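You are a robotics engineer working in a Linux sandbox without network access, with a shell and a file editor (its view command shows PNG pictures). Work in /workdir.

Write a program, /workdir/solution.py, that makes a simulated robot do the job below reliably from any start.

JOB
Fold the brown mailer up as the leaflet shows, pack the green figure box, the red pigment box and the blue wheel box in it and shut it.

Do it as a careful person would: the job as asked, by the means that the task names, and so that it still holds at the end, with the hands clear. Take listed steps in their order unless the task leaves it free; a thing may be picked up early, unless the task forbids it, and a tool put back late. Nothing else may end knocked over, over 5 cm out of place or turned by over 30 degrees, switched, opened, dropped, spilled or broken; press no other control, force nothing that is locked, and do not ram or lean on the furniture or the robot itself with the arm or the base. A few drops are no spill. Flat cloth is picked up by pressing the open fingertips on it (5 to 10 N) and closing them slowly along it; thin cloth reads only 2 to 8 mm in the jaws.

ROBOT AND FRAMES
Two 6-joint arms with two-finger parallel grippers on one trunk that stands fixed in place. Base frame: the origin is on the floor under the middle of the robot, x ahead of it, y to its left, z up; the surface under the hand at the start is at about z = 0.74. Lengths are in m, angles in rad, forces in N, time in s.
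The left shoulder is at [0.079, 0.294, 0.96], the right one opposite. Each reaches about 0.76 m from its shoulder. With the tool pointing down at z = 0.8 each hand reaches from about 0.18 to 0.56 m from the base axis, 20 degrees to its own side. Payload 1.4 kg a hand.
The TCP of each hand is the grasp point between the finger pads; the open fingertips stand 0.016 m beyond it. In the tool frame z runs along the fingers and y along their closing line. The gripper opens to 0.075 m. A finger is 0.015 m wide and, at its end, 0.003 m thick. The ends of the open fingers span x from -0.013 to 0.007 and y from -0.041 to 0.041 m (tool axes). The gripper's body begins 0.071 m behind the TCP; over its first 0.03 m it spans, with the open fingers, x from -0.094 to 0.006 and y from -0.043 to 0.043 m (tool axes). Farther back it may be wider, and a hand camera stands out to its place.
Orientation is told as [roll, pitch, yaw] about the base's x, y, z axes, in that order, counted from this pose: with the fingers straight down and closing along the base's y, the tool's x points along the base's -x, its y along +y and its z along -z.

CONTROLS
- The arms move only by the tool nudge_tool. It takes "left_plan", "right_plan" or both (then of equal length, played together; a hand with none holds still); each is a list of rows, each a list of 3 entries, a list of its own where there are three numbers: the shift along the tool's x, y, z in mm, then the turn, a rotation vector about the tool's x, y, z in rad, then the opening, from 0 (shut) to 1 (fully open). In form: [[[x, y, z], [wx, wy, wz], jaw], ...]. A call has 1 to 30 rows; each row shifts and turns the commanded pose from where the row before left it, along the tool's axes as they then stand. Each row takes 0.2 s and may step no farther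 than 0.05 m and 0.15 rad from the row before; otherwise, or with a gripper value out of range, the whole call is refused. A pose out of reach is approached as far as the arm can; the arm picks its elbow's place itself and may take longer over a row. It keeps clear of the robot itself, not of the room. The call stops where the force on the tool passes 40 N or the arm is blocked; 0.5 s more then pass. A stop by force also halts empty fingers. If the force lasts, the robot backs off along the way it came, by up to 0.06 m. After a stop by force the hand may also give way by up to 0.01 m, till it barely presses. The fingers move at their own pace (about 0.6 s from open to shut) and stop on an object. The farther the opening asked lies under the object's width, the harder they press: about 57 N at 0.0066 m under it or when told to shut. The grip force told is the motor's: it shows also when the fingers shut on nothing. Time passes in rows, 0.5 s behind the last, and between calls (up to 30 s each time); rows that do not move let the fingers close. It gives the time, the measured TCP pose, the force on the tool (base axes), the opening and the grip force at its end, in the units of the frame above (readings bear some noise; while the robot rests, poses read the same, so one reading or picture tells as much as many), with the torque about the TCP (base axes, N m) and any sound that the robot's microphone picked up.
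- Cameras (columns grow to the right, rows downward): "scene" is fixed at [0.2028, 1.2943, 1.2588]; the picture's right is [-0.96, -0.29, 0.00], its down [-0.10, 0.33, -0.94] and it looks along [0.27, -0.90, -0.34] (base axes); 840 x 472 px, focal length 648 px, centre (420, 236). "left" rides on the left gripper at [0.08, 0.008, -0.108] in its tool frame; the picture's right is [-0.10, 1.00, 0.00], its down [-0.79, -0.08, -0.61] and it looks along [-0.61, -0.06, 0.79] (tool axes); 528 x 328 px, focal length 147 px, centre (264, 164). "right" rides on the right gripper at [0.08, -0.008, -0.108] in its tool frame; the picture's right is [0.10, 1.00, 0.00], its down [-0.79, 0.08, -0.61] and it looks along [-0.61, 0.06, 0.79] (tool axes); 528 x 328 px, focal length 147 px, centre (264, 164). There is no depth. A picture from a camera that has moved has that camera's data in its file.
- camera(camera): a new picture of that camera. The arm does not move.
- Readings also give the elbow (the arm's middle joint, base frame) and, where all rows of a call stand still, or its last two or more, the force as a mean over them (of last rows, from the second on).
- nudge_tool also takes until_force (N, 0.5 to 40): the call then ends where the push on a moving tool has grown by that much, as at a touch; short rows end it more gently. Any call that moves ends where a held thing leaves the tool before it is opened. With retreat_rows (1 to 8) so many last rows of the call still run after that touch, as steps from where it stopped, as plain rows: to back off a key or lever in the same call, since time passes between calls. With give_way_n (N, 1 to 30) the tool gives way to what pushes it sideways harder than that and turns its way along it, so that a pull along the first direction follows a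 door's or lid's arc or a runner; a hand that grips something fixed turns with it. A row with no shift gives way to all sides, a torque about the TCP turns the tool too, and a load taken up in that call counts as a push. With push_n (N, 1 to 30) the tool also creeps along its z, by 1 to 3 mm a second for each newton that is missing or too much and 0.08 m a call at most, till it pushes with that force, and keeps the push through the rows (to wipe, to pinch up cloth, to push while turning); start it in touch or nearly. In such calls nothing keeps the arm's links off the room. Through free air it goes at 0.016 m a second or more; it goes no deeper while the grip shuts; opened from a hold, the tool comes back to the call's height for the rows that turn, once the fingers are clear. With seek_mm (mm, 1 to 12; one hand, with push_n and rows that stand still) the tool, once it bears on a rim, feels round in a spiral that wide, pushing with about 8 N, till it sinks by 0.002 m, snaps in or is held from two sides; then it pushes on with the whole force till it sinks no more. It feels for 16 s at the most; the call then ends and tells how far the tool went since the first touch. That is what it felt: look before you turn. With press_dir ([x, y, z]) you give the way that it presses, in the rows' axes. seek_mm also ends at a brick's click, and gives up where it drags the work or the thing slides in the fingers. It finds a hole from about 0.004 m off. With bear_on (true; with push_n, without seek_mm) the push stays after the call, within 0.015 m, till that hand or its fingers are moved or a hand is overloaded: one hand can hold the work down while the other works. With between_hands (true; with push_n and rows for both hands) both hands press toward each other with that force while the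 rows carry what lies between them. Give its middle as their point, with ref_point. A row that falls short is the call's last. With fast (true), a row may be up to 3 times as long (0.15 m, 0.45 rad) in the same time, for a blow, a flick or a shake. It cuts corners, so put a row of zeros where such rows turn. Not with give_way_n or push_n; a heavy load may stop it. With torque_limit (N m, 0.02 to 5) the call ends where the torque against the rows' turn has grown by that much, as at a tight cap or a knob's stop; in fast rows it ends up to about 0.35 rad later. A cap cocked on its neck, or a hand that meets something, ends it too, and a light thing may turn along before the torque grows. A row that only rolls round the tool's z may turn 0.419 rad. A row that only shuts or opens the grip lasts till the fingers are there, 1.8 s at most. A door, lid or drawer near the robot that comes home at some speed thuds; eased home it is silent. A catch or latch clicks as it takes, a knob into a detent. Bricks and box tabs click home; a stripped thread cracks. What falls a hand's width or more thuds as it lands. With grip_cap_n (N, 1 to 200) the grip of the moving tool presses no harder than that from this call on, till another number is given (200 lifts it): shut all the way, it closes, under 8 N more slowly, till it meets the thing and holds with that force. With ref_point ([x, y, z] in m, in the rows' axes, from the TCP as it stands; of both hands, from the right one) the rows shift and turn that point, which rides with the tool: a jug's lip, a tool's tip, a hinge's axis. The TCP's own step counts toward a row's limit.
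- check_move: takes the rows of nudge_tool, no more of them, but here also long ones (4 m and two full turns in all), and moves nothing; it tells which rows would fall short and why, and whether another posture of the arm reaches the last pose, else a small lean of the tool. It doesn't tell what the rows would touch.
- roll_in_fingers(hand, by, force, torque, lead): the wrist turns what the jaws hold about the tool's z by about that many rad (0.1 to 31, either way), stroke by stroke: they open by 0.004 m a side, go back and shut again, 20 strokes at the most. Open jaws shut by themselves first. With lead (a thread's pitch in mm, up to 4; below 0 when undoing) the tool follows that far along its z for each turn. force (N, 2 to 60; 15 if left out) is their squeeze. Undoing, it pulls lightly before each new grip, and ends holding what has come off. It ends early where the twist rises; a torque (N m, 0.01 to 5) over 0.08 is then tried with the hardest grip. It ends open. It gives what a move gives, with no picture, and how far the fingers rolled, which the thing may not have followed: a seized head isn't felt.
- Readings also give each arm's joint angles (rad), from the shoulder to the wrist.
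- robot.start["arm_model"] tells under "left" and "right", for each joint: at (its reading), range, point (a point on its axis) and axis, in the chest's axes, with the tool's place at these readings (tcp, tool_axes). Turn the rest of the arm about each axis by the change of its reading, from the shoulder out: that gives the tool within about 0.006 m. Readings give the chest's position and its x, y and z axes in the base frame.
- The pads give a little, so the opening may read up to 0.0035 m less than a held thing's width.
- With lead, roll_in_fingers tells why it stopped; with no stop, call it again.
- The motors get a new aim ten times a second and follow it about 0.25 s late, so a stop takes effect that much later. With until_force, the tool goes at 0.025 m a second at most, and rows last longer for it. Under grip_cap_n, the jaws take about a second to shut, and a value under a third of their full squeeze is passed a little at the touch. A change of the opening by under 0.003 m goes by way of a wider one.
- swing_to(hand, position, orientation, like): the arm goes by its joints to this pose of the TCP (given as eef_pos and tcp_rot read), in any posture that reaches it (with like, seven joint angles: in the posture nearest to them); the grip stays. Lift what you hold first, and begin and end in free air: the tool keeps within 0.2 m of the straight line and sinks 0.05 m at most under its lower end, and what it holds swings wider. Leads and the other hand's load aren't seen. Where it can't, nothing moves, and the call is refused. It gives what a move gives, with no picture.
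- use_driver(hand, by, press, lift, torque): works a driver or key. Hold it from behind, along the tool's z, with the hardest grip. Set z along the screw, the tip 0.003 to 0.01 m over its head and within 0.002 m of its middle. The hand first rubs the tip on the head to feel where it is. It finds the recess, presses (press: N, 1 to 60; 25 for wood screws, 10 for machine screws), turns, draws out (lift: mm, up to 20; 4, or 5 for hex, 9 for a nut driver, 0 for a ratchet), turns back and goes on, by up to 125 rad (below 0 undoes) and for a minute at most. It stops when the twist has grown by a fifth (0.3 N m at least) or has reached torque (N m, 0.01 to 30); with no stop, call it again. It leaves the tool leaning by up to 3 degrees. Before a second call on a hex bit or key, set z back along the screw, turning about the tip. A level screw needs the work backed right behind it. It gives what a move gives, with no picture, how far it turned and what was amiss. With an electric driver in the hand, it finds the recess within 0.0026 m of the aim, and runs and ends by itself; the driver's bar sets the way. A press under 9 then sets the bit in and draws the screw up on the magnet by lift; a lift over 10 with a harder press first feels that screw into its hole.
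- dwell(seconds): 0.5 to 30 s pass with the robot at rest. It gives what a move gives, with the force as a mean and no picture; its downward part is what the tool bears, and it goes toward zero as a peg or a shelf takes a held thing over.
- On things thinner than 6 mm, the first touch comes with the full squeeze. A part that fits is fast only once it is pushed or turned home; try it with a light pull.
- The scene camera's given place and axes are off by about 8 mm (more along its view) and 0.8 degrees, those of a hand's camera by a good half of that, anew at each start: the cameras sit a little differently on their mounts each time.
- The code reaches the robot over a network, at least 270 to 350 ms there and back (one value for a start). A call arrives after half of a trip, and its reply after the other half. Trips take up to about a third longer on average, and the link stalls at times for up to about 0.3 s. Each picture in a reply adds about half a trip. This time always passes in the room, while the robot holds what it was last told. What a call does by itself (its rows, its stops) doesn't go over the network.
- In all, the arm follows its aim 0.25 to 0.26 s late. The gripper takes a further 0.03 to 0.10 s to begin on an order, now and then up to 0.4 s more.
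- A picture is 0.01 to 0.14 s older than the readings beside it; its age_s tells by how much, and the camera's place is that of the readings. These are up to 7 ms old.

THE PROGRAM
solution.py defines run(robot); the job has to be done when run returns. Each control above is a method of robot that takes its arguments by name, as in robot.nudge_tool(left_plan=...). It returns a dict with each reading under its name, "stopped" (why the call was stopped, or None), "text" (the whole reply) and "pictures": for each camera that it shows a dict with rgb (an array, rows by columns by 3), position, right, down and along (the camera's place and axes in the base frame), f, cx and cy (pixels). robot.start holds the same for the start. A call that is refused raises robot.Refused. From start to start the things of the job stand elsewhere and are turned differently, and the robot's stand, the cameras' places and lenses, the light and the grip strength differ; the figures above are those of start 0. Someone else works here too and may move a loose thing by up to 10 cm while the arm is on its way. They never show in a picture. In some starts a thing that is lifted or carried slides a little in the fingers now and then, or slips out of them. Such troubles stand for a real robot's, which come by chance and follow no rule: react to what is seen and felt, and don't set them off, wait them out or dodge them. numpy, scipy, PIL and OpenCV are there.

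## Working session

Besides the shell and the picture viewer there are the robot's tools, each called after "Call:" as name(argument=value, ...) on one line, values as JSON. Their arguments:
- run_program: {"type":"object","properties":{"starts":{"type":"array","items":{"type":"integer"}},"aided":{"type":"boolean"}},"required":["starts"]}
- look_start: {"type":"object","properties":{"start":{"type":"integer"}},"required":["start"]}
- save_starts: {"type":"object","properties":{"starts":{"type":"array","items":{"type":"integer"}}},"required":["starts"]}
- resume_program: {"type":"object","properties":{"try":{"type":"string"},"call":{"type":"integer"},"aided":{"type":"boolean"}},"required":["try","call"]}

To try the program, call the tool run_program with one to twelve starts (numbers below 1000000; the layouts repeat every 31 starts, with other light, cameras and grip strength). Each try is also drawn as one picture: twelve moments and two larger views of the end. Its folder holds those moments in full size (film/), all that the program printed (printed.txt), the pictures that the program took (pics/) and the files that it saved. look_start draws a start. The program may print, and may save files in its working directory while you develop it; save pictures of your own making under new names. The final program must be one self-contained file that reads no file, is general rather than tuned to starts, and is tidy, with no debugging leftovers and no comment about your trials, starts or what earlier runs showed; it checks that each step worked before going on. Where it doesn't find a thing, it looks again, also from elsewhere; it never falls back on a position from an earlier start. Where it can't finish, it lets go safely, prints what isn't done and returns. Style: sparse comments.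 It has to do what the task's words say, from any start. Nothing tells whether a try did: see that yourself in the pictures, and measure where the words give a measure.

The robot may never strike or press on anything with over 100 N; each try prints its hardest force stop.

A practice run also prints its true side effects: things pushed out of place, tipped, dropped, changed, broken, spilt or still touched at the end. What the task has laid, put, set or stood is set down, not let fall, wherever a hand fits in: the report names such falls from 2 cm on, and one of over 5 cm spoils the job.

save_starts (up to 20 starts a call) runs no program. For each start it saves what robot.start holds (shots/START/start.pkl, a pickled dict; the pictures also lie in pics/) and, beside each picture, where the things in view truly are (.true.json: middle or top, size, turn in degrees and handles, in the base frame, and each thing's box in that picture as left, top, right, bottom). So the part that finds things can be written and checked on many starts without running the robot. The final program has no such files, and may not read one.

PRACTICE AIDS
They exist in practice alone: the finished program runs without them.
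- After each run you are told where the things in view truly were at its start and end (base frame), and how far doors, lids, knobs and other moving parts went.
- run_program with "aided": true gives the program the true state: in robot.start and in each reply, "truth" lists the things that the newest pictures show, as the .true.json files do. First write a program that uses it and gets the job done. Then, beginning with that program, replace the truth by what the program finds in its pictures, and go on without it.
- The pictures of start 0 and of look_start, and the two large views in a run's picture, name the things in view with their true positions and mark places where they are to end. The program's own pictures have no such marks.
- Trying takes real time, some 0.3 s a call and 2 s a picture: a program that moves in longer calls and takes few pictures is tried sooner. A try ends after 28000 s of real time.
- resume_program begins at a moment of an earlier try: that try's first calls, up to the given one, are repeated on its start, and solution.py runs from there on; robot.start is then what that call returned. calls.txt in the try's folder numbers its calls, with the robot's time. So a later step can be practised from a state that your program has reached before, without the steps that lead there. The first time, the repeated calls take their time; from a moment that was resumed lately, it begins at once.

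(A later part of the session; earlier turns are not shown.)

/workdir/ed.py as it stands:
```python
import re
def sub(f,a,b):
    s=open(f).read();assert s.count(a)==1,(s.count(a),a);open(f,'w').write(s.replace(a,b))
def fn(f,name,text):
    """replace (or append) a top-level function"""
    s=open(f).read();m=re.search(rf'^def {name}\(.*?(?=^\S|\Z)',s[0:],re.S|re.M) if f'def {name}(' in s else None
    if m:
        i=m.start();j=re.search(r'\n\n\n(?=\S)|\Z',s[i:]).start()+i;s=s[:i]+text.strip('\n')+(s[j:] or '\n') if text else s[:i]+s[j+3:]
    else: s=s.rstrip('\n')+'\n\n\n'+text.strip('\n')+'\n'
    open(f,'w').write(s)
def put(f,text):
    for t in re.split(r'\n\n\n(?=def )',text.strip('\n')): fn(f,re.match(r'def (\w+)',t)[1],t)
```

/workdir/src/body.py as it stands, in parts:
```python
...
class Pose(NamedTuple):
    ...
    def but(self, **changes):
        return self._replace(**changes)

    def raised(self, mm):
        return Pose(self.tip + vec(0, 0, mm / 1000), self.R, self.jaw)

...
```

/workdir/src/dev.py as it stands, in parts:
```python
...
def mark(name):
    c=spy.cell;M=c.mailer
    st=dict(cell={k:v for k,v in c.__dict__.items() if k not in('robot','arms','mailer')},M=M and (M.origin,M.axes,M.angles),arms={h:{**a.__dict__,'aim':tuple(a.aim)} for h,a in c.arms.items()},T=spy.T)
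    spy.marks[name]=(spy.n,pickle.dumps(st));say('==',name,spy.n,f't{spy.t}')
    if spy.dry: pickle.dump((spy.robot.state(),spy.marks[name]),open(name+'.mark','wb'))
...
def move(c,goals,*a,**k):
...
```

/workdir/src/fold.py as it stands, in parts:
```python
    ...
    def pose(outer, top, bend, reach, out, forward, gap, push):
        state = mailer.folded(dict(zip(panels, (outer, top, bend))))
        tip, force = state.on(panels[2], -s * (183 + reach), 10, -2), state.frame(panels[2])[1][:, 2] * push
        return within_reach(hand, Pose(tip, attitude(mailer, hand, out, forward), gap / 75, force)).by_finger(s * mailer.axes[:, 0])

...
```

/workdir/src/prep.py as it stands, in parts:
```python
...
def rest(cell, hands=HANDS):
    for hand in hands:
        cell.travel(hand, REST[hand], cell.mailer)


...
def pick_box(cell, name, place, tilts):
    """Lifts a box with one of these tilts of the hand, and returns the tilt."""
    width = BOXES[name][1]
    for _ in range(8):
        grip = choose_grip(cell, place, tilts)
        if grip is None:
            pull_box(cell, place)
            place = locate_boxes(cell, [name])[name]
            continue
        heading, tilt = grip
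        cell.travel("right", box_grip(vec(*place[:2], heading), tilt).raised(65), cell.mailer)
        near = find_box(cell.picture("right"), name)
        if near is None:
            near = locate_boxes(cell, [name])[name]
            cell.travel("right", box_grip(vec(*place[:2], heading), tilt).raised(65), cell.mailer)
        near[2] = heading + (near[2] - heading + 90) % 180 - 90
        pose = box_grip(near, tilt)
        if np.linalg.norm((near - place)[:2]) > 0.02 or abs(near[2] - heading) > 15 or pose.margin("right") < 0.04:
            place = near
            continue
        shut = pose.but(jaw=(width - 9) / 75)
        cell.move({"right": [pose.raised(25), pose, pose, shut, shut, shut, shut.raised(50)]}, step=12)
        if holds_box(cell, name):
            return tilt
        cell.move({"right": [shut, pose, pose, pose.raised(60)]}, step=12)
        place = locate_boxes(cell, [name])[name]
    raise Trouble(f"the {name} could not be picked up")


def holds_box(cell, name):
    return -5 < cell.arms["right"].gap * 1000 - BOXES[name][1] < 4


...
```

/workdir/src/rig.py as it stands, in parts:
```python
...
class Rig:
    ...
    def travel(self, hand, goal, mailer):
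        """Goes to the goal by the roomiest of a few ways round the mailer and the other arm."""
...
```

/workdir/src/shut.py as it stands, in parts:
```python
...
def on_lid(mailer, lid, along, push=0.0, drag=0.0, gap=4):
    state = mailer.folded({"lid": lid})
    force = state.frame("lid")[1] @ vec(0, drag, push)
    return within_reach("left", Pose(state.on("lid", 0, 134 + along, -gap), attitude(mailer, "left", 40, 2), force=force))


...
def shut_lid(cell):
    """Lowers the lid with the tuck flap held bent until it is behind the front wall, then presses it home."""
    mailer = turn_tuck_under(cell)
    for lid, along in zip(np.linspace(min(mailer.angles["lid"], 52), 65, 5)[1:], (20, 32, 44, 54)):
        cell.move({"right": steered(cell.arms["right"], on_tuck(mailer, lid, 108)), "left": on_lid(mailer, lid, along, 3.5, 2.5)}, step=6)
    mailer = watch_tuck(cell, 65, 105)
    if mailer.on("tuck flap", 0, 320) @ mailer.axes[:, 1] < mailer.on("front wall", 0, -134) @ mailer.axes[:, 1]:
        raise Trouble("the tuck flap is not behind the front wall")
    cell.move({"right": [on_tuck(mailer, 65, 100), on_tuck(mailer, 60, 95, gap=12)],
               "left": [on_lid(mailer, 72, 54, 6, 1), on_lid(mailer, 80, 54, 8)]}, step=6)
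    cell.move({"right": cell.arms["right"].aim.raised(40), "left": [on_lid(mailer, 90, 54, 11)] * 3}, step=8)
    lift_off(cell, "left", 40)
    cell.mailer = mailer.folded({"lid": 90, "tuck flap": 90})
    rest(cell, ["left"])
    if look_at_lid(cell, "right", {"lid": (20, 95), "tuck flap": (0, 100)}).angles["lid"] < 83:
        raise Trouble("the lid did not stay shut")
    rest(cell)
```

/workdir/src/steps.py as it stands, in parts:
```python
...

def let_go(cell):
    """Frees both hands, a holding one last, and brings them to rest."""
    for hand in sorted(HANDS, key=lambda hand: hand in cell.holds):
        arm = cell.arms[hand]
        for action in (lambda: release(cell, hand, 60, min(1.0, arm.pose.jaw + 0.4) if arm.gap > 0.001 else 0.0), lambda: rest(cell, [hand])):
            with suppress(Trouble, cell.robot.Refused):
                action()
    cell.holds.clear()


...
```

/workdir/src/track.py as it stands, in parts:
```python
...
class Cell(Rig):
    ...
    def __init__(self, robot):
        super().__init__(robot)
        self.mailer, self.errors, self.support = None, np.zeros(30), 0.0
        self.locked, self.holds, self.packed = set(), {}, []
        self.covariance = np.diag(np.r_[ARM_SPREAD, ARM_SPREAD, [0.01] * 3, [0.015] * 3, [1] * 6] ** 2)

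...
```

Call:
resume_program(try="085_start104", call=390, aided=true)

```text
start 104: the program ran to its end; ended at 1015 s after 30 calls; force stops 0; side effects: none; picture: runs/090_start104/film.png
truly, at the start (base frame, m): brown mailer middle [0.333, 0.123, 0.742], turned -113.0 degrees; green figure box middle [0.302, -0.257, 0.748], turned 114.0 degrees; brown mailer inside top [0.337, 0.121, 0.743], turned -113.0 degrees; red pigment box middle [0.489, -0.37, 0.748], turned -165.0 degrees; blue wheel box middle [0.457, -0.149, 0.748], turned 115.0 degrees; brown mailer right outer wall middle [0.278, -0.005, 0.742], turned to 0.0 degrees (shut 90.0, open 0.0); brown mailer right front ear middle [0.194, 0.044, 0.742], turned to -0.0 degrees (shut 90.0, open 0.0); brown mailer right wall top middle [0.262, -0.042, 0.742], turned to -0.0 degrees (shut 90.0, open 0.0); brown mailer front wall middle [0.244, 0.162, 0.742], turned to -0.0 degrees (shut 90.0, open 0.0); brown mailer right back ear middle [0.371, -0.033, 0.742], turned to -0.0 degrees (shut 90.0, open 0.0); brown mailer right inner wall middle [0.246, -0.078, 0.742], turned to -0.0 degrees (shut 90.0, open 0.0); brown mailer back wall middle [0.423, 0.084, 0.742], turned to -0.0 degrees (shut 90.0, open 0.0); brown mailer left front ear middle [0.296, 0.279, 0.742], turned to -0.0 degrees (shut 90.0, open 0.0); brown mailer left outer wall middle [0.389, 0.251, 0.742], turned to -0.0 degrees (shut 90.0, open 0.0); brown mailer right lid wing middle [0.464, -0.064, 0.742], turned to -0.0 degrees (shut 90.0, open 0.0); brown mailer lid middle [0.512, 0.045, 0.742], turned to -0.0 degrees (shut 90.0, open 0.0)
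truly, at the end (base frame, m): brown mailer middle [0.402, -0.008, 0.741], turned -91.0 degrees; brown mailer right wall top middle [0.399, -0.108, 0.815], turned to 81.3 degrees (shut 90.0, open 0.0); brown mailer right front ear middle [0.362, -0.107, 0.78], turned to 89.9 degrees (shut 90.0, open 0.0); brown mailer right outer wall middle [0.399, -0.111, 0.778], turned to 89.7 degrees (shut 90.0, open 0.0); brown mailer right inner wall middle [0.399, -0.104, 0.78], turned to 98.0 degrees (shut 90.0, open 0.0); brown mailer left wall top middle [0.404, 0.092, 0.815], turned to 80.6 degrees (shut 90.0, open 0.0); brown mailer lid middle [0.402, -0.008, 0.812], turned to 91.2 degrees (shut 90.0, open 0.0); brown mailer left front ear middle [0.366, 0.093, 0.78], turned to 89.8 degrees (shut 90.0, open 0.0); brown mailer left outer wall middle [0.404, 0.096, 0.778], turned to 89.7 degrees (shut 90.0, open 0.0); brown mailer left lid wing middle [0.405, 0.085, 0.785], turned to 89.2 degrees (shut 90.0, open 0.0); brown mailer left inner wall middle [0.404, 0.089, 0.78], turned to 98.8 degrees (shut 90.0, open 0.0); brown mailer front wall middle [0.336, -0.006, 0.778], turned to 83.6 degrees (shut 90.0, open 0.0); brown mailer tuck flap middle [0.343, -0.006, 0.777], turned to 88.4 degrees (shut 90.0, open 0.0); brown mailer back wall middle [0.463, -0.009, 0.778], turned to 91.0 degrees (shut 90.0, open 0.0)
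truly, parts that move: brown mailer right outer wall turns from 90 (shut) to 0 (open) degrees: 0 at the start, 0 to 89.7 on the way, 89.7 at the end; brown mailer right front ear turns from 90 (shut) to 0 (open) degrees: -0 at the start, -0 to 89.9 on the way, 89.9 at the end; brown mailer right wall top turns from 90 (shut) to 0 (open) degrees: -0 at the start, -0 to 81.4 on the way, 81.3 at the end; brown mailer front wall turns from 90 (shut) to 0 (open) degrees: -0 at the start, -0 to 83.6 on the way, 83.6 at the end; brown mailer right back ear turns from 90 (shut) to 0 (open) degrees: -0 at the start, -0 to 89.6 on the way, 89.6 at the end; brown mailer right inner wall turns from 90 (shut) to 0 (open) degrees: -0 at the start, -0 to 98 on the way, 98 at the end; brown mailer back wall turns from 90 (shut) to 0 (open) degrees: -0 at the start, -0 to 91.1 on the way, 91 at the end; brown mailer left front ear turns from 90 (shut) to 0 (open) degrees: -0 at the start, -0 to 89.8 on the way, 89.8 at the end
```

```bash
cd /workdir && ./lg 40 | sed -E 's/ (GRE|RED|BLU):[^ ]*//g'
```

```text
# runs/090_start104
start row:90 rfe:90 rwt:81 fw:84 rbe:90 riw:98 bw:89 lfe:90 low:90 rlw:88 lwt:81 liw:99 lbe:90 llw:88 tf:51 M:412,-9,-92,0
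 est-true -1.7,8.1,1.5 s0.74
turn_tuck_un R-0,-55,164 e-0,4,4 F-1,0,1 l:38 tf:66
turn_tuck_un L-1,63,86 e-1,4,-0 F-1,2,3 
turn_tuck_un L1,58,82 e1,-0,-3 F1,4,2 R0,-63,141 e0,-8,-6 F0,-0,3 bw:91 l:41 tf:83 M:406,-10,-92,0
turn_tuck_un L1,58,82 e1,-0,-3 F-0,4,2 R1,-53,138 e1,-2,-1 F3,-3,4 l:38 tf:98
turn_tuck_un L1,58,82 e1,-0,-3 F-1,4,3 R-1,-44,136 e-1,1,3 F3,-3,3 l:35 tf:110
turn_tuck_un L1,58,82 e1,-0,-3 F-0,4,2 R-1,-41,133 e-1,1,3 F2,-2,3 tf:115
 est-true -1.8,5.0,1.3 s0.54
shut_lid L5,52,95 e5,-0,4 F1,5,2 R-4,-47,124 e-4,-1,2 F1,-2,2 l:42 tf:107
shut_lid L3,37,101 e3,-4,3 F1,3,3 R2,-58,99 e2,-7,-11 F-1,-1,1 l:53 tf:105
shut_lid L4,28,107 e4,-1,5 F0,4,3 R3,-55,94 e3,-1,-3 F1,-2,1 tf:110
shut_lid L3,15,108 e3,-2,6 F0,3,4 R3,-56,81 e3,-0,-3 F-0,-2,0 l:60
 est-true -3.3,5.8,1.3 s0.64
shut_lid L-3,3,79 e-3,-9,-10 F2,-0,4 R-1,-68,104 e-1,2,2 F-0,-0,-1 l:91 tf:88 M:402,-8,-91,0
shut_lid L-2,3,77 e-2,-7,-3 F-1,0,13 R0,-68,144 e0,1,2 F0,-0,-1 
lift_off L-0,8,118 e-0,-2,-2 F0,-0,-1 
 est-true -4.1,7.9,0.4 tf-11 s0.66
## 9 402,-8,-91 fw:84 bw:91 l:91 tf:88 lfe:90 lbe:90 llw:89 low:90 lwt:81 liw:99 rfe:90 rbe:90 rlw:89 row:90 rwt:81 riw:98
== 10 420 t1015.1
== end 420 t1015.1
```

```bash
cd /workdir && python - <<'E'
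from ed import *
sub('src/shut.py','on_lid(mailer, lid, along, 3.5, 2.5)','on_lid(mailer, lid, along, 4.3, 2.5)')
sub('src/prep.py','''        if holds_box(cell, name):
            return tilt''','''        if holds_box(cell, name):
            cell.picked_at = shut
            return tilt''')
sub('src/track.py','self.locked, self.holds, self.packed = set(), {}, []','self.locked, self.holds, self.packed, self.picked_at = set(), {}, [], None')
sub('src/steps.py','''def let_go(cell):
    """Frees both hands, a holding one last, and brings them to rest."""
''','''def put_box_back(cell):
    arm, down = cell.arms["right"], cell.picked_at
    if down is not None and abs(arm.aim.jaw - down.jaw) < 1e-6 and arm.pose.jaw > down.jaw + 0.04:
        cell.travel("right", down.raised(50), cell.mailer)
        cell.move({"right": [down] * 2 + [down.but(jaw=1.0)] * 2}, step=12)


def let_go(cell):
    """Frees both hands, a holding one last, and brings them to rest."""
    with suppress(Trouble, cell.robot.Refused):
        put_box_back(cell)
''')
E
cp -r src bak/src_090; ./x 'chain(c,0,10,tries=3)'
```

```text
(no output)
```

Call:
run_program(starts=[101,105,106,107], aided=true)

```text
start 101: the program crashed; ended at 104 s after 51 calls; force stops 0; side effects: none; picture: runs/091_start101/film.png
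truly, at the start (base frame, m): brown mailer middle [0.443, 0.033, 0.741], turned -21.0 degrees; green figure box middle [0.316, -0.343, 0.748], turned -127.0 degrees; brown mailer inside top [0.445, 0.037, 0.743], turned -21.0 degrees; red pigment box middle [0.397, -0.185, 0.748], turned 73.0 degrees; blue wheel box middle [0.661, -0.191, 0.748], turned 164.0 degrees; brown mailer left outer wall middle [0.312, 0.083, 0.741], turned to 0.0 degrees (shut 90.0, open 0.0); brown mailer left wall top middle [0.275, 0.097, 0.741], turned to 0.0 degrees (shut 90.0, open 0.0); brown mailer left back ear middle [0.358, 0.169, 0.741], turned to 0.0 degrees (shut 90.0, open 0.0); brown mailer left inner wall middle [0.238, 0.111, 0.741], turned to 0.0 degrees (shut 90.0, open 0.0); brown mailer left front ear middle [0.289, -0.012, 0.741], turned to -0.0 degrees (shut 90.0, open 0.0); brown mailer back wall middle [0.478, 0.125, 0.741], turned to -0.0 degrees (shut 90.0, open 0.0); brown mailer front wall middle [0.408, -0.058, 0.741], turned to 0.0 degrees (shut 90.0, open 0.0); brown mailer left lid wing middle [0.401, 0.257, 0.741], turned to 0.0 degrees (shut 90.0, open 0.0); brown mailer lid middle [0.512, 0.215, 0.741], turned to -0.0 degrees (shut 90.0, open 0.0); brown mailer right outer wall middle [0.574, -0.017, 0.741], turned to 0.0 degrees (shut 90.0, open 0.0); brown mailer right back ear middle [0.597, 0.078, 0.741], turned to 0.0 degrees (shut 90.0, open 0.0)
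truly, at the end (base frame, m): brown mailer middle [0.443, 0.033, 0.741], turned -21.0 degrees; green figure box middle [0.316, -0.343, 0.748], turned -127.0 degrees; brown mailer inside top [0.445, 0.037, 0.743], turned -21.0 degrees; red pigment box middle [0.435, -0.325, 0.748], turned 0.0 degrees; blue wheel box middle [0.537, -0.322, 0.748], turned -180.0 degrees; brown mailer right front ear middle [0.528, -0.103, 0.741], turned to -0.0 degrees (shut 90.0, open 0.0); brown mailer front wall middle [0.408, -0.058, 0.741], turned to 0.0 degrees (shut 90.0, open 0.0); brown mailer right outer wall middle [0.574, -0.017, 0.741], turned to 0.0 degrees (shut 90.0, open 0.0); brown mailer left lid wing middle [0.401, 0.257, 0.741], turned to 0.0 degrees (shut 90.0, open 0.0); brown mailer right wall top middle [0.611, -0.031, 0.741], turned to 0.0 degrees (shut 90.0, open 0.0); brown mailer right inner wall middle [0.648, -0.045, 0.741], turned to 0.0 degrees (shut 90.0, open 0.0); brown mailer left back ear middle [0.358, 0.169, 0.741], turned to 0.0 degrees (shut 90.0, open 0.0); brown mailer lid middle [0.512, 0.215, 0.741], turned to -0.0 degrees (shut 90.0, open 0.0); brown mailer tuck flap middle [0.545, 0.302, 0.741], turned to -0.0 degrees (shut 90.0, open 0.0); brown mailer right back ear middle [0.597, 0.078, 0.741], turned to 0.0 degrees (shut 90.0, open 0.0); brown mailer back wall middle [0.478, 0.125, 0.741], turned to -0.0 degrees (shut 90.0, open 0.0)
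truly, parts that move: brown mailer left outer wall turns from 90 (shut) to 0 (open) degrees: 0 at the start, 0 to 0 on the way, 0 at the end; brown mailer left wall top turns from 90 (shut) to 0 (open) degrees: 0 at the start, 0 to 0 on the way, 0 at the end; brown mailer left back ear turns from 90 (shut) to 0 (open) degrees: 0 at the start, 0 to 0 on the way, 0 at the end; brown mailer left inner wall turns from 90 (shut) to 0 (open) degrees: 0 at the start, 0 to 0 on the way, 0 at the end; brown mailer left front ear turns from 90 (shut) to 0 (open) degrees: -0 at the start, -0 to -0 on the way, -0 at the end; brown mailer back wall turns from 90 (shut) to 0 (open) degrees: -0 at the start, -0 to -0 on the way, -0 at the end; brown mailer front wall turns from 90 (shut) to 0 (open) degrees: 0 at the start, 0 to 0 on the way, 0 at the end; brown mailer left lid wing turns from 90 (shut) to 0 (open) degrees: 0 at the start, 0 to 0 on the way, 0 at the end
Traceback (most recent call last):
  File "solution.py", line 1692, in run
    mark('end');pickle.dump(spy.marks,open('marks.pkl','wb'))
    ~~~~^^^^^^^
  File "solution.py", line 1619, in mark
    spy.marks[name]=(spy.n,pickle.dumps(st));say('==',name,spy.n,f't{spy.t}')
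                           ~~~~~~~~~~~~^^^^
_pickle.PicklingError: Can't pickle <class '<run_path>.Pose'>: import of module '<run_path>' failed

start 105: the program crashed; ended at 128 s after 59 calls; force stops 0; side effects: none; picture: runs/091_start105/film.png
truly, at the start (base frame, m): brown mailer middle [0.484, 0.221, 0.741], turned 61.0 degrees; green figure box middle [0.332, -0.22, 0.748], turned 78.0 degrees; brown mailer inside top [0.481, 0.223, 0.743], turned 61.0 degrees; red pigment box middle [0.32, -0.04, 0.748], turned 157.0 degrees; blue wheel box middle [0.544, -0.147, 0.748], turned 93.0 degrees; brown mailer left back ear middle [0.338, 0.156, 0.741], turned to 0.0 degrees (shut 90.0, open 0.0); brown mailer left inner wall middle [0.378, 0.029, 0.741], turned to 0.0 degrees (shut 90.0, open 0.0); brown mailer left lid wing middle [0.256, 0.211, 0.741], turned to 0.0 degrees (shut 90.0, open 0.0); brown mailer left outer wall middle [0.417, 0.099, 0.741], turned to 0.0 degrees (shut 90.0, open 0.0); brown mailer left wall top middle [0.397, 0.064, 0.741], turned to 0.0 degrees (shut 90.0, open 0.0); brown mailer back wall middle [0.398, 0.269, 0.741], turned to -0.0 degrees (shut 90.0, open 0.0); brown mailer lid middle [0.314, 0.315, 0.741], turned to -0.0 degrees (shut 90.0, open 0.0); brown mailer tuck flap middle [0.233, 0.36, 0.741], turned to -0.0 degrees (shut 90.0, open 0.0); brown mailer left front ear middle [0.507, 0.063, 0.741], turned to -0.0 degrees (shut 90.0, open 0.0); brown mailer front wall middle [0.57, 0.174, 0.741], turned to 0.0 degrees (shut 90.0, open 0.0); brown mailer right lid wing middle [0.372, 0.42, 0.741], turned to 0.0 degrees (shut 90.0, open 0.0)
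truly, at the end (base frame, m): brown mailer middle [0.484, 0.221, 0.741], turned 61.0 degrees; green figure box middle [0.317, -0.322, 0.748], turned 0.0 degrees; brown mailer inside top [0.481, 0.223, 0.743], turned 61.0 degrees; red pigment box middle [0.536, -0.32, 0.748], turned -179.0 degrees; blue wheel box middle [0.43, -0.32, 0.748], turned -179.0 degrees; brown mailer lid middle [0.314, 0.315, 0.741], turned to -0.0 degrees (shut 90.0, open 0.0); brown mailer back wall middle [0.398, 0.269, 0.741], turned to -0.0 degrees (shut 90.0, open 0.0); brown mailer right lid wing middle [0.372, 0.42, 0.741], turned to 0.0 degrees (shut 90.0, open 0.0); brown mailer right back ear middle [0.462, 0.38, 0.741], turned to 0.0 degrees (shut 90.0, open 0.0); brown mailer tuck flap middle [0.233, 0.36, 0.741], turned to -0.0 degrees (shut 90.0, open 0.0); brown mailer left lid wing middle [0.256, 0.211, 0.741], turned to 0.0 degrees (shut 90.0, open 0.0); brown mailer left front ear middle [0.507, 0.063, 0.741], turned to -0.0 degrees (shut 90.0, open 0.0); brown mailer left inner wall middle [0.378, 0.029, 0.741], turned to 0.0 degrees (shut 90.0, open 0.0); brown mailer left back ear middle [0.338, 0.156, 0.741], turned to 0.0 degrees (shut 90.0, open 0.0); brown mailer left wall top middle [0.397, 0.064, 0.741], turned to 0.0 degrees (shut 90.0, open 0.0); brown mailer right outer wall middle [0.552, 0.344, 0.741], turned to 0.0 degrees (shut 90.0, open 0.0)
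truly, parts that move: brown mailer left back ear turns from 90 (shut) to 0 (open) degrees: 0 at the start, 0 to 0 on the way, 0 at the end; brown mailer left inner wall turns from 90 (shut) to 0 (open) degrees: 0 at the start, 0 to 0 on the way, 0 at the end; brown mailer left lid wing turns from 90 (shut) to 0 (open) degrees: 0 at the start, 0 to 0 on the way, 0 at the end; brown mailer left outer wall turns from 90 (shut) to 0 (open) degrees: 0 at the start, 0 to 0 on the way, 0 at the end; brown mailer left wall top turns from 90 (shut) to 0 (open) degrees: 0 at the start, 0 to 0 on the way, 0 at the end; brown mailer back wall turns from 90 (shut) to 0 (open) degrees: -0 at the start, -0 to -0 on the way, -0 at the end; brown mailer lid turns from 90 (shut) to 0 (open) degrees: -0 at the start, -0 to -0 on the way, -0 at the end; brown mailer tuck flap turns from 90 (shut) to 0 (open) degrees: -0 at the start, -0 to -0 on the way, -0 at the end
Traceback (most recent call last):
  File "solution.py", line 1692, in run
    mark('end');pickle.dump(spy.marks,open('marks.pkl','wb'))
    ~~~~^^^^^^^
  File "solution.py", line 1619, in mark
    spy.marks[name]=(spy.n,pickle.dumps(st));say('==',name,spy.n,f't{spy.t}')
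                           ~~~~~~~~~~~~^^^^
_pickle.PicklingError: Can't pickle <class '<run_path>.Pose'>: import of module '<run_path>' failed

start 106: the program crashed; ended at 90 s after 43 calls; force stops 0; side effects: none; picture: runs/091_start106/film.png
truly, at the start (base frame, m): brown mailer middle [0.357, 0.067, 0.741], turned -85.0 degrees; green figure box middle [0.551, -0.179, 0.748], turned 102.0 degrees; brown mailer inside top [0.361, 0.068, 0.743], turned -85.0 degrees; red pigment box middle [0.419, -0.333, 0.748], turned -78.0 degrees; blue wheel box middle [0.527, -0.309, 0.748], turned 80.0 degrees; brown mailer front wall middle [0.259, 0.059, 0.741], turned to 0.0 degrees (shut 90.0, open 0.0); brown mailer right front ear middle [0.27, -0.068, 0.741], turned to -0.0 degrees (shut 90.0, open 0.0); brown mailer left front ear middle [0.25, 0.187, 0.741], turned to -0.0 degrees (shut 90.0, open 0.0); brown mailer right outer wall middle [0.368, -0.072, 0.741], turned to 0.0 degrees (shut 90.0, open 0.0); brown mailer left outer wall middle [0.345, 0.207, 0.741], turned to 0.0 degrees (shut 90.0, open 0.0); brown mailer back wall middle [0.454, 0.075, 0.741], turned to -0.0 degrees (shut 90.0, open 0.0); brown mailer right wall top middle [0.371, -0.112, 0.741], turned to 0.0 degrees (shut 90.0, open 0.0); brown mailer right inner wall middle [0.374, -0.151, 0.741], turned to 0.0 degrees (shut 90.0, open 0.0); brown mailer left wall top middle [0.342, 0.247, 0.741], turned to 0.0 degrees (shut 90.0, open 0.0); brown mailer right back ear middle [0.463, -0.052, 0.741], turned to 0.0 degrees (shut 90.0, open 0.0); brown mailer left back ear middle [0.443, 0.202, 0.741], turned to 0.0 degrees (shut 90.0, open 0.0)
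truly, at the end (base frame, m): brown mailer middle [0.357, 0.067, 0.741], turned -85.0 degrees; green figure box middle [0.631, -0.325, 0.748], turned 1.0 degrees; brown mailer inside top [0.361, 0.068, 0.743], turned -85.0 degrees; red pigment box middle [0.419, -0.333, 0.748], turned -78.0 degrees; blue wheel box middle [0.527, -0.309, 0.748], turned 80.0 degrees; brown mailer right back ear middle [0.463, -0.052, 0.741], turned to 0.0 degrees (shut 90.0, open 0.0); brown mailer right inner wall middle [0.374, -0.151, 0.741], turned to 0.0 degrees (shut 90.0, open 0.0); brown mailer right wall top middle [0.371, -0.112, 0.741], turned to 0.0 degrees (shut 90.0, open 0.0); brown mailer right lid wing middle [0.56, -0.036, 0.741], turned to 0.0 degrees (shut 90.0, open 0.0); brown mailer right outer wall middle [0.368, -0.072, 0.741], turned to 0.0 degrees (shut 90.0, open 0.0); brown mailer left inner wall middle [0.339, 0.286, 0.741], turned to 0.0 degrees (shut 90.0, open 0.0); brown mailer left wall top middle [0.342, 0.247, 0.741], turned to 0.0 degrees (shut 90.0, open 0.0); brown mailer left outer wall middle [0.345, 0.207, 0.741], turned to 0.0 degrees (shut 90.0, open 0.0); brown mailer left back ear middle [0.443, 0.202, 0.741], turned to 0.0 degrees (shut 90.0, open 0.0); brown mailer left front ear middle [0.25, 0.187, 0.741], turned to -0.0 degrees (shut 90.0, open 0.0); brown mailer right front ear middle [0.27, -0.068, 0.741], turned to -0.0 degrees (shut 90.0, open 0.0)
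truly, parts that move: brown mailer front wall turns from 90 (shut) to 0 (open) degrees: 0 at the start, 0 to 0 on the way, 0 at the end; brown mailer right front ear turns from 90 (shut) to 0 (open) degrees: -0 at the start, -0 to -0 on the way, -0 at the end; brown mailer left front ear turns from 90 (shut) to 0 (open) degrees: -0 at the start, -0 to -0 on the way, -0 at the end; brown mailer right outer wall turns from 90 (shut) to 0 (open) degrees: 0 at the start, 0 to 0 on the way, 0 at the end; brown mailer left outer wall turns from 90 (shut) to 0 (open) degrees: 0 at the start, 0 to 0 on the way, 0 at the end; brown mailer back wall turns from 90 (shut) to 0 (open) degrees: -0 at the start, -0 to -0 on the way, -0 at the end; brown mailer right wall top turns from 90 (shut) to 0 (open) degrees: 0 at the start, 0 to 0 on the way, 0 at the end; brown mailer right inner wall turns from 90 (shut) to 0 (open) degrees: 0 at the start, 0 to 0 on the way, 0 at the end
Traceback (most recent call last):
  File "solution.py", line 1692, in run
    mark('end');pickle.dump(spy.marks,open('marks.pkl','wb'))
    ~~~~^^^^^^^
  File "solution.py", line 1619, in mark
    spy.marks[name]=(spy.n,pickle.dumps(st));say('==',name,spy.n,f't{spy.t}')
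                           ~~~~~~~~~~~~^^^^
_pickle.PicklingError: Can't pickle <class '<run_path>.Pose'>: import of module '<run_path>' failed

start 107: the program crashed; ended at 140 s after 65 calls; force stops 0; side effects: none; picture: runs/091_start107/film.png
truly, at the start (base frame, m): brown mailer middle [0.452, 0.169, 0.741], turned -83.0 degrees; green figure box middle [0.5, -0.208, 0.748], turned -161.0 degrees; brown mailer inside top [0.456, 0.17, 0.743], turned -83.0 degrees; red pigment box middle [0.516, -0.123, 0.748], turned 5.0 degrees; blue wheel box middle [0.729, -0.246, 0.748], turned 45.0 degrees; brown mailer front wall middle [0.355, 0.157, 0.741], turned to 0.0 degrees (shut 90.0, open 0.0); brown mailer left front ear middle [0.34, 0.284, 0.741], turned to -0.0 degrees (shut 90.0, open 0.0); brown mailer right front ear middle [0.372, 0.03, 0.741], turned to -0.0 degrees (shut 90.0, open 0.0); brown mailer left outer wall middle [0.435, 0.308, 0.741], turned to 0.0 degrees (shut 90.0, open 0.0); brown mailer right outer wall middle [0.47, 0.03, 0.741], turned to 0.0 degrees (shut 90.0, open 0.0); brown mailer left wall top middle [0.43, 0.348, 0.741], turned to 0.0 degrees (shut 90.0, open 0.0); brown mailer back wall middle [0.55, 0.181, 0.741], turned to -0.0 degrees (shut 90.0, open 0.0); brown mailer right wall top middle [0.475, -0.009, 0.741], turned to 0.0 degrees (shut 90.0, open 0.0); brown mailer left back ear middle [0.532, 0.308, 0.741], turned to 0.0 degrees (shut 90.0, open 0.0); brown mailer left inner wall middle [0.425, 0.387, 0.741], turned to 0.0 degrees (shut 90.0, open 0.0); brown mailer right inner wall middle [0.48, -0.048, 0.741], turned to 0.0 degrees (shut 90.0, open 0.0)
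truly, at the end (base frame, m): brown mailer middle [0.452, 0.169, 0.741], turned -83.0 degrees; green figure box middle [0.367, -0.321, 0.748], turned 180.0 degrees; brown mailer inside top [0.456, 0.17, 0.743], turned -83.0 degrees; red pigment box middle [0.48, -0.32, 0.748], turned 0.0 degrees; blue wheel box middle [0.596, -0.319, 0.748], turned 1.0 degrees; brown mailer right inner wall middle [0.48, -0.048, 0.741], turned to 0.0 degrees (shut 90.0, open 0.0); brown mailer right wall top middle [0.475, -0.009, 0.741], turned to 0.0 degrees (shut 90.0, open 0.0); brown mailer left front ear middle [0.34, 0.284, 0.741], turned to -0.0 degrees (shut 90.0, open 0.0); brown mailer left outer wall middle [0.435, 0.308, 0.741], turned to 0.0 degrees (shut 90.0, open 0.0); brown mailer left wall top middle [0.43, 0.348, 0.741], turned to 0.0 degrees (shut 90.0, open 0.0); brown mailer left inner wall middle [0.425, 0.387, 0.741], turned to 0.0 degrees (shut 90.0, open 0.0); brown mailer right outer wall middle [0.47, 0.03, 0.741], turned to 0.0 degrees (shut 90.0, open 0.0); brown mailer front wall middle [0.355, 0.157, 0.741], turned to 0.0 degrees (shut 90.0, open 0.0); brown mailer right back ear middle [0.564, 0.055, 0.741], turned to 0.0 degrees (shut 90.0, open 0.0); brown mailer right front ear middle [0.372, 0.03, 0.741], turned to -0.0 degrees (shut 90.0, open 0.0); brown mailer left back ear middle [0.532, 0.308, 0.741], turned to 0.0 degrees (shut 90.0, open 0.0)
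truly, parts that move: brown mailer front wall turns from 90 (shut) to 0 (open) degrees: 0 at the start, 0 to 0 on the way, 0 at the end; brown mailer left front ear turns from 90 (shut) to 0 (open) degrees: -0 at the start, -0 to -0 on the way, -0 at the end; brown mailer right front ear turns from 90 (shut) to 0 (open) degrees: -0 at the start, -0 to -0 on the way, -0 at the end; brown mailer left outer wall turns from 90 (shut) to 0 (open) degrees: 0 at the start, 0 to 0 on the way, 0 at the end; brown mailer right outer wall turns from 90 (shut) to 0 (open) degrees: 0 at the start, 0 to 0 on the way, 0 at the end; brown mailer left wall top turns from 90 (shut) to 0 (open) degrees: 0 at the start, 0 to 0 on the way, 0 at the end; brown mailer back wall turns from 90 (shut) to 0 (open) degrees: -0 at the start, -0 to -0 on the way, -0 at the end; brown mailer right wall top turns from 90 (shut) to 0 (open) degrees: 0 at the start, 0 to 0 on the way, 0 at the end
Traceback (most recent call last):
  File "solution.py", line 1692, in run
    mark('end');pickle.dump(spy.marks,open('marks.pkl','wb'))
    ~~~~^^^^^^^
  File "solution.py", line 1619, in mark
    spy.marks[name]=(spy.n,pickle.dumps(st));say('==',name,spy.n,f't{spy.t}')
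                           ~~~~~~~~~~~~^^^^
_pickle.PicklingError: Can't pickle <class '<run_path>.Pose'>: import of module '<run_path>' failed
```

```bash
cd /workdir && ./sm | grep -vE '^[0-3] '
```

```text
# runs/091_start101
PicklingError("Can't pickle <class '<run_path>.Pose'>: import of module '<run_path>' failed") ['main:1697', 'chain:1629', 'mark:1619']
# runs/091_start105
PicklingError("Can't pickle <class '<run_path>.Pose'>: import of module '<run_path>' failed") ['main:1697', 'chain:1629', 'mark:1619']
# runs/091_start106
PicklingError("Can't pickle <class '<run_path>.Pose'>: import of module '<run_path>' failed") ['main:1697', 'chain:1629', 'mark:1619']
# runs/091_start107
PicklingError("Can't pickle <class '<run_path>.Pose'>: import of module '<run_path>' failed") ['main:1697', 'chain:1629', 'mark:1619']
```

```bash
cd /workdir && python - <<'E'
from ed import *
sub('src/dev.py',"if k not in('robot','arms','mailer')}","if k not in('robot','arms','mailer','picked_at')}")
E
rm -rf runs/091*; ./x 'chain(c,0,10,tries=3)'
```

```text
(no output)
```

Call:
run_program(starts=[101,105,106,107], aided=true)

```text
start 101: the program ran to its end; ended at 1180 s after 498 calls; force stops 0; side effects: none; picture: runs/092_start101/film.png
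truly, at the start (base frame, m): brown mailer middle [0.443, 0.033, 0.741], turned -21.0 degrees; green figure box middle [0.316, -0.343, 0.748], turned -127.0 degrees; brown mailer inside top [0.445, 0.037, 0.743], turned -21.0 degrees; red pigment box middle [0.397, -0.185, 0.748], turned 73.0 degrees; blue wheel box middle [0.661, -0.191, 0.748], turned 164.0 degrees; brown mailer left outer wall middle [0.312, 0.083, 0.741], turned to 0.0 degrees (shut 90.0, open 0.0); brown mailer left wall top middle [0.275, 0.097, 0.741], turned to 0.0 degrees (shut 90.0, open 0.0); brown mailer left back ear middle [0.358, 0.169, 0.741], turned to 0.0 degrees (shut 90.0, open 0.0); brown mailer left inner wall middle [0.238, 0.111, 0.741], turned to 0.0 degrees (shut 90.0, open 0.0); brown mailer left front ear middle [0.289, -0.012, 0.741], turned to -0.0 degrees (shut 90.0, open 0.0); brown mailer back wall middle [0.478, 0.125, 0.741], turned to -0.0 degrees (shut 90.0, open 0.0); brown mailer front wall middle [0.408, -0.058, 0.741], turned to 0.0 degrees (shut 90.0, open 0.0); brown mailer left lid wing middle [0.401, 0.257, 0.741], turned to 0.0 degrees (shut 90.0, open 0.0); brown mailer lid middle [0.512, 0.215, 0.741], turned to -0.0 degrees (shut 90.0, open 0.0); brown mailer right outer wall middle [0.574, -0.017, 0.741], turned to 0.0 degrees (shut 90.0, open 0.0); brown mailer right back ear middle [0.597, 0.078, 0.741], turned to 0.0 degrees (shut 90.0, open 0.0)
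truly, at the end (base frame, m): brown mailer middle [0.42, -0.003, 0.741], turned -90.0 degrees; brown mailer right wall top middle [0.42, -0.103, 0.815], turned to 76.5 degrees (shut 90.0, open 0.0); brown mailer right outer wall middle [0.42, -0.107, 0.778], turned to 89.8 degrees (shut 90.0, open 0.0); brown mailer right inner wall middle [0.42, -0.1, 0.78], turned to 102.8 degrees (shut 90.0, open 0.0); brown mailer left wall top middle [0.42, 0.097, 0.815], turned to 80.1 degrees (shut 90.0, open 0.0); brown mailer lid middle [0.42, -0.003, 0.812], turned to 91.2 degrees (shut 90.0, open 0.0); brown mailer left front ear middle [0.382, 0.097, 0.78], turned to 89.9 degrees (shut 90.0, open 0.0); brown mailer left outer wall middle [0.42, 0.1, 0.778], turned to 89.7 degrees (shut 90.0, open 0.0); brown mailer left lid wing middle [0.421, 0.089, 0.785], turned to 89.2 degrees (shut 90.0, open 0.0); brown mailer left inner wall middle [0.42, 0.093, 0.78], turned to 99.3 degrees (shut 90.0, open 0.0); brown mailer front wall middle [0.354, -0.003, 0.778], turned to 83.4 degrees (shut 90.0, open 0.0); brown mailer tuck flap middle [0.361, -0.003, 0.777], turned to 88.3 degrees (shut 90.0, open 0.0); brown mailer back wall middle [0.48, -0.003, 0.778], turned to 91.0 degrees (shut 90.0, open 0.0)
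truly, parts that move: brown mailer left outer wall turns from 90 (shut) to 0 (open) degrees: 0 at the start, 0 to 90.2 on the way, 89.7 at the end; brown mailer left wall top turns from 90 (shut) to 0 (open) degrees: 0 at the start, 0 to 82.8 on the way, 80.1 at the end; brown mailer left back ear turns from 90 (shut) to 0 (open) degrees: 0 at the start, -7.2 to 121.1 on the way, 89.6 at the end; brown mailer left inner wall turns from 90 (shut) to 0 (open) degrees: 0 at the start, -0.1 to 110.4 on the way, 99.3 at the end; brown mailer left front ear turns from 90 (shut) to 0 (open) degrees: -0 at the start, -0 to 169.1 on the way, 89.9 at the end; brown mailer back wall turns from 90 (shut) to 0 (open) degrees: -0 at the start, -0 to 145.6 on the way, 91 at the end; brown mailer front wall turns from 90 (shut) to 0 (open) degrees: 0 at the start, 0 to 89.3 on the way, 83.4 at the end; brown mailer left lid wing turns from 90 (shut) to 0 (open) degrees: 0 at the start, 0 to 158.7 on the way, 89.2 at the end

start 105: the program ran to its end; ended at 1067 s after 443 calls; force stops 0; side effects: none; picture: runs/092_start105/film.png
truly, at the start (base frame, m): brown mailer middle [0.484, 0.221, 0.741], turned 61.0 degrees; green figure box middle [0.332, -0.22, 0.748], turned 78.0 degrees; brown mailer inside top [0.481, 0.223, 0.743], turned 61.0 degrees; red pigment box middle [0.32, -0.04, 0.748], turned 157.0 degrees; blue wheel box middle [0.544, -0.147, 0.748], turned 93.0 degrees; brown mailer left back ear middle [0.338, 0.156, 0.741], turned to 0.0 degrees (shut 90.0, open 0.0); brown mailer left inner wall middle [0.378, 0.029, 0.741], turned to 0.0 degrees (shut 90.0, open 0.0); brown mailer left lid wing middle [0.256, 0.211, 0.741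], turned to 0.0 degrees (shut 90.0, open 0.0); brown mailer left outer wall middle [0.417, 0.099, 0.741], turned to 0.0 degrees (shut 90.0, open 0.0); brown mailer left wall top middle [0.397, 0.064, 0.741], turned to 0.0 degrees (shut 90.0, open 0.0); brown mailer back wall middle [0.398, 0.269, 0.741], turned to -0.0 degrees (shut 90.0, open 0.0); brown mailer lid middle [0.314, 0.315, 0.741], turned to -0.0 degrees (shut 90.0, open 0.0); brown mailer tuck flap middle [0.233, 0.36, 0.741], turned to -0.0 degrees (shut 90.0, open 0.0); brown mailer left front ear middle [0.507, 0.063, 0.741], turned to -0.0 degrees (shut 90.0, open 0.0); brown mailer front wall middle [0.57, 0.174, 0.741], turned to 0.0 degrees (shut 90.0, open 0.0); brown mailer right lid wing middle [0.372, 0.42, 0.741], turned to 0.0 degrees (shut 90.0, open 0.0)
truly, at the end (base frame, m): brown mailer middle [0.427, 0.131, 0.741], turned -59.0 degrees; green figure box middle [0.315, -0.322, 0.748], turned 1.0 degrees; brown mailer inside top [0.43, 0.134, 0.743], turned -59.0 degrees; red pigment box middle [0.515, -0.32, 0.748], turned -179.0 degrees; blue wheel box middle [0.419, -0.321, 0.748], turned -179.0 degrees; brown mailer left lid wing middle [0.502, 0.316, 0.825], turned to 0.5 degrees (shut 90.0, open 0.0); brown mailer left back ear middle [0.422, 0.263, 0.783], turned to 56.1 degrees (shut 90.0, open 0.0); brown mailer left wall top middle [0.334, 0.286, 0.742], turned to 0.2 degrees (shut 90.0, open 0.0); brown mailer left inner wall middle [0.314, 0.319, 0.743], turned to 0.2 degrees (shut 90.0, open 0.0); brown mailer left front ear middle [0.29, 0.199, 0.77], turned to 0.4 degrees (shut 90.0, open 0.0); brown mailer left outer wall middle [0.355, 0.252, 0.742], turned to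 0.5 degrees (shut 90.0, open 0.0); brown mailer lid middle [0.564, 0.214, 0.825], turned to -28.7 degrees (shut 90.0, open 0.0); brown mailer back wall middle [0.498, 0.174, 0.771], turned to 53.2 degrees (shut 90.0, open 0.0); brown mailer right front ear middle [0.429, 0.007, 0.785], turned to 72.5 degrees (shut 90.0, open 0.0); brown mailer front wall middle [0.355, 0.089, 0.77], turned to 52.9 degrees (shut 90.0, open 0.0); brown mailer tuck flap middle [0.636, 0.257, 0.863], turned to 0.1 degrees (shut 90.0, open 0.0)
truly, parts that move: brown mailer left back ear turns from 90 (shut) to 0 (open) degrees: 0 at the start, -9.7 to 118.2 on the way, 56.1 at the end; brown mailer left inner wall turns from 90 (shut) to 0 (open) degrees: 0 at the start, 0 to 0.8 on the way, 0.2 at the end; brown mailer left lid wing turns from 90 (shut) to 0 (open) degrees: 0 at the start, 0 to 1 on the way, 0.5 at the end; brown mailer left outer wall turns from 90 (shut) to 0 (open) degrees: 0 at the start, -0.7 to 2.2 on the way, 0.5 at the end; brown mailer left wall top turns from 90 (shut) to 0 (open) degrees: 0 at the start, -0.2 to 7.9 on the way, 0.2 at the end; brown mailer back wall turns from 90 (shut) to 0 (open) degrees: -0 at the start, -0.1 to 147.1 on the way, 53.2 at the end; brown mailer lid turns from 90 (shut) to 0 (open) degrees: -0 at the start, -57.8 to 0.4 on the way, -28.7 at the end; brown mailer tuck flap turns from 90 (shut) to 0 (open) degrees: -0 at the start, -0 to 0.3 on the way, 0.1 at the end

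start 106: the program ran to its end; ended at 981 s after 402 calls; force stops 0; side effects: none; picture: runs/092_start106/film.png
truly, at the start (base frame, m): brown mailer middle [0.357, 0.067, 0.741], turned -85.0 degrees; green figure box middle [0.551, -0.179, 0.748], turned 102.0 degrees; brown mailer inside top [0.361, 0.068, 0.743], turned -85.0 degrees; red pigment box middle [0.419, -0.333, 0.748], turned -78.0 degrees; blue wheel box middle [0.527, -0.309, 0.748], turned 80.0 degrees; brown mailer front wall middle [0.259, 0.059, 0.741], turned to 0.0 degrees (shut 90.0, open 0.0); brown mailer right front ear middle [0.27, -0.068, 0.741], turned to -0.0 degrees (shut 90.0, open 0.0); brown mailer left front ear middle [0.25, 0.187, 0.741], turned to -0.0 degrees (shut 90.0, open 0.0); brown mailer right outer wall middle [0.368, -0.072, 0.741], turned to 0.0 degrees (shut 90.0, open 0.0); brown mailer left outer wall middle [0.345, 0.207, 0.741], turned to 0.0 degrees (shut 90.0, open 0.0); brown mailer back wall middle [0.454, 0.075, 0.741], turned to -0.0 degrees (shut 90.0, open 0.0); brown mailer right wall top middle [0.371, -0.112, 0.741], turned to 0.0 degrees (shut 90.0, open 0.0); brown mailer right inner wall middle [0.374, -0.151, 0.741], turned to 0.0 degrees (shut 90.0, open 0.0); brown mailer left wall top middle [0.342, 0.247, 0.741], turned to 0.0 degrees (shut 90.0, open 0.0); brown mailer right back ear middle [0.463, -0.052, 0.741], turned to 0.0 degrees (shut 90.0, open 0.0); brown mailer left back ear middle [0.443, 0.202, 0.741], turned to 0.0 degrees (shut 90.0, open 0.0)
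truly, at the end (base frame, m): brown mailer middle [0.471, 0.072, 0.742], turned -90.0 degrees; green figure box middle [0.631, -0.325, 0.748], turned 0.0 degrees; brown mailer inside top [0.475, 0.072, 0.743], turned -90.0 degrees; red pigment box middle [0.419, -0.333, 0.748], turned -78.0 degrees; blue wheel box middle [0.527, -0.309, 0.748], turned 80.0 degrees; brown mailer left front ear middle [0.39, 0.2, 0.77], turned to 0.7 degrees (shut 90.0, open 0.0); brown mailer right inner wall middle [0.471, -0.093, 0.805], turned to 56.1 degrees (shut 90.0, open 0.0); brown mailer left inner wall middle [0.472, 0.291, 0.742], turned to 0.1 degrees (shut 90.0, open 0.0); brown mailer left wall top middle [0.472, 0.252, 0.742], turned to 0.2 degrees (shut 90.0, open 0.0); brown mailer right wall top middle [0.471, -0.103, 0.768], turned to 33.9 degrees (shut 90.0, open 0.0); brown mailer right front ear middle [0.41, -0.033, 0.786], turned to 78.6 degrees (shut 90.0, open 0.0); brown mailer left outer wall middle [0.472, 0.212, 0.741], turned to -0.0 degrees (shut 90.0, open 0.0); brown mailer left back ear middle [0.524, 0.18, 0.784], turned to 71.9 degrees (shut 90.0, open 0.0); brown mailer left lid wing middle [0.611, 0.191, 0.845], turned to 0.1 degrees (shut 90.0, open 0.0); brown mailer right outer wall middle [0.471, -0.066, 0.753], turned to 19.0 degrees (shut 90.0, open 0.0); brown mailer front wall middle [0.388, 0.072, 0.771], turned to 53.6 degrees (shut 90.0, open 0.0)
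truly, parts that move: brown mailer front wall turns from 90 (shut) to 0 (open) degrees: 0 at the start, 0 to 89.5 on the way, 53.6 at the end; brown mailer right front ear turns from 90 (shut) to 0 (open) degrees: -0 at the start, -0 to 166.5 on the way, 78.6 at the end; brown mailer left front ear turns from 90 (shut) to 0 (open) degrees: -0 at the start, -0 to 0.9 on the way, 0.7 at the end; brown mailer right outer wall turns from 90 (shut) to 0 (open) degrees: 0 at the start, -0.1 to 90.3 on the way, 19 at the end; brown mailer left outer wall turns from 90 (shut) to 0 (open) degrees: 0 at the start, 0 to 2.1 on the way, -0 at the end; brown mailer back wall turns from 90 (shut) to 0 (open) degrees: -0 at the start, -0 to 148.7 on the way, 66.1 at the end; brown mailer right wall top turns from 90 (shut) to 0 (open) degrees: 0 at the start, 0 to 69.3 on the way, 33.9 at the end; brown mailer right inner wall turns from 90 (shut) to 0 (open) degrees: 0 at the start, 0 to 115.9 on the way, 56.1 at the end

start 107: the program ran to its end; ended at 980 s after 391 calls; force stops 0; side effects: none; picture: runs/092_start107/film.png
truly, at the start (base frame, m): brown mailer middle [0.452, 0.169, 0.741], turned -83.0 degrees; green figure box middle [0.5, -0.208, 0.748], turned -161.0 degrees; brown mailer inside top [0.456, 0.17, 0.743], turned -83.0 degrees; red pigment box middle [0.516, -0.123, 0.748], turned 5.0 degrees; blue wheel box middle [0.729, -0.246, 0.748], turned 45.0 degrees; brown mailer front wall middle [0.355, 0.157, 0.741], turned to 0.0 degrees (shut 90.0, open 0.0); brown mailer left front ear middle [0.34, 0.284, 0.741], turned to -0.0 degrees (shut 90.0, open 0.0); brown mailer right front ear middle [0.372, 0.03, 0.741],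 turned to -0.0 degrees (shut 90.0, open 0.0); brown mailer left outer wall middle [0.435, 0.308, 0.741], turned to 0.0 degrees (shut 90.0, open 0.0); brown mailer right outer wall middle [0.47, 0.03, 0.741], turned to 0.0 degrees (shut 90.0, open 0.0); brown mailer left wall top middle [0.43, 0.348, 0.741], turned to 0.0 degrees (shut 90.0, open 0.0); brown mailer back wall middle [0.55, 0.181, 0.741], turned to -0.0 degrees (shut 90.0, open 0.0); brown mailer right wall top middle [0.475, -0.009, 0.741], turned to 0.0 degrees (shut 90.0, open 0.0); brown mailer left back ear middle [0.532, 0.308, 0.741], turned to 0.0 degrees (shut 90.0, open 0.0); brown mailer left inner wall middle [0.425, 0.387, 0.741], turned to 0.0 degrees (shut 90.0, open 0.0); brown mailer right inner wall middle [0.48, -0.048, 0.741], turned to 0.0 degrees (shut 90.0, open 0.0)
truly, at the end (base frame, m): brown mailer middle [0.473, 0.075, 0.742], turned -92.0 degrees; green figure box middle [0.368, -0.32, 0.748], turned 180.0 degrees; brown mailer inside top [0.477, 0.075, 0.743], turned -92.0 degrees; red pigment box middle [0.481, -0.321, 0.748], turned 0.0 degrees; blue wheel box middle [0.595, -0.319, 0.748], turned 0.0 degrees; brown mailer left front ear middle [0.396, 0.205, 0.77], turned to 0.4 degrees (shut 90.0, open 0.0); brown mailer right inner wall middle [0.467, -0.094, 0.803], turned to 55.6 degrees (shut 90.0, open 0.0); brown mailer right wall top middle [0.466, -0.101, 0.766], turned to 31.8 degrees (shut 90.0, open 0.0); brown mailer left inner wall middle [0.482, 0.294, 0.742], turned to 0.4 degrees (shut 90.0, open 0.0); brown mailer left wall top middle [0.48, 0.254, 0.742], turned to 0.6 degrees (shut 90.0, open 0.0); brown mailer right front ear middle [0.409,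 -0.028, 0.786], turned to 78.4 degrees (shut 90.0, open 0.0); brown mailer left outer wall middle [0.479, 0.215, 0.741], turned to -0.0 degrees (shut 90.0, open 0.0); brown mailer left back ear middle [0.53, 0.181, 0.784], turned to 71.1 degrees (shut 90.0, open 0.0); brown mailer right outer wall middle [0.468, -0.064, 0.752], turned to 17.0 degrees (shut 90.0, open 0.0); brown mailer left lid wing middle [0.619, 0.188, 0.843], turned to 0.1 degrees (shut 90.0, open 0.0); brown mailer front wall middle [0.39, 0.078, 0.771], turned to 53.4 degrees (shut 90.0, open 0.0)
truly, parts that move: brown mailer front wall turns from 90 (shut) to 0 (open) degrees: 0 at the start, 0 to 89.5 on the way, 53.4 at the end; brown mailer left front ear turns from 90 (shut) to 0 (open) degrees: -0 at the start, -0 to 0.6 on the way, 0.4 at the end; brown mailer right front ear turns from 90 (shut) to 0 (open) degrees: -0 at the start, -0 to 170 on the way, 78.4 at the end; brown mailer left outer wall turns from 90 (shut) to 0 (open) degrees: 0 at the start, -0.1 to 2.2 on the way, -0 at the end; brown mailer right outer wall turns from 90 (shut) to 0 (open) degrees: 0 at the start, 0 to 90.3 on the way, 17 at the end; brown mailer left wall top turns from 90 (shut) to 0 (open) degrees: 0 at the start, -0.3 to 7.7 on the way, 0.6 at the end; brown mailer back wall turns from 90 (shut) to 0 (open) degrees: -0 at the start, -0.1 to 147.2 on the way, 64.8 at the end; brown mailer right wall top turns from 90 (shut) to 0 (open) degrees: 0 at the start, 0 to 70.1 on the way, 31.8 at the end
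```

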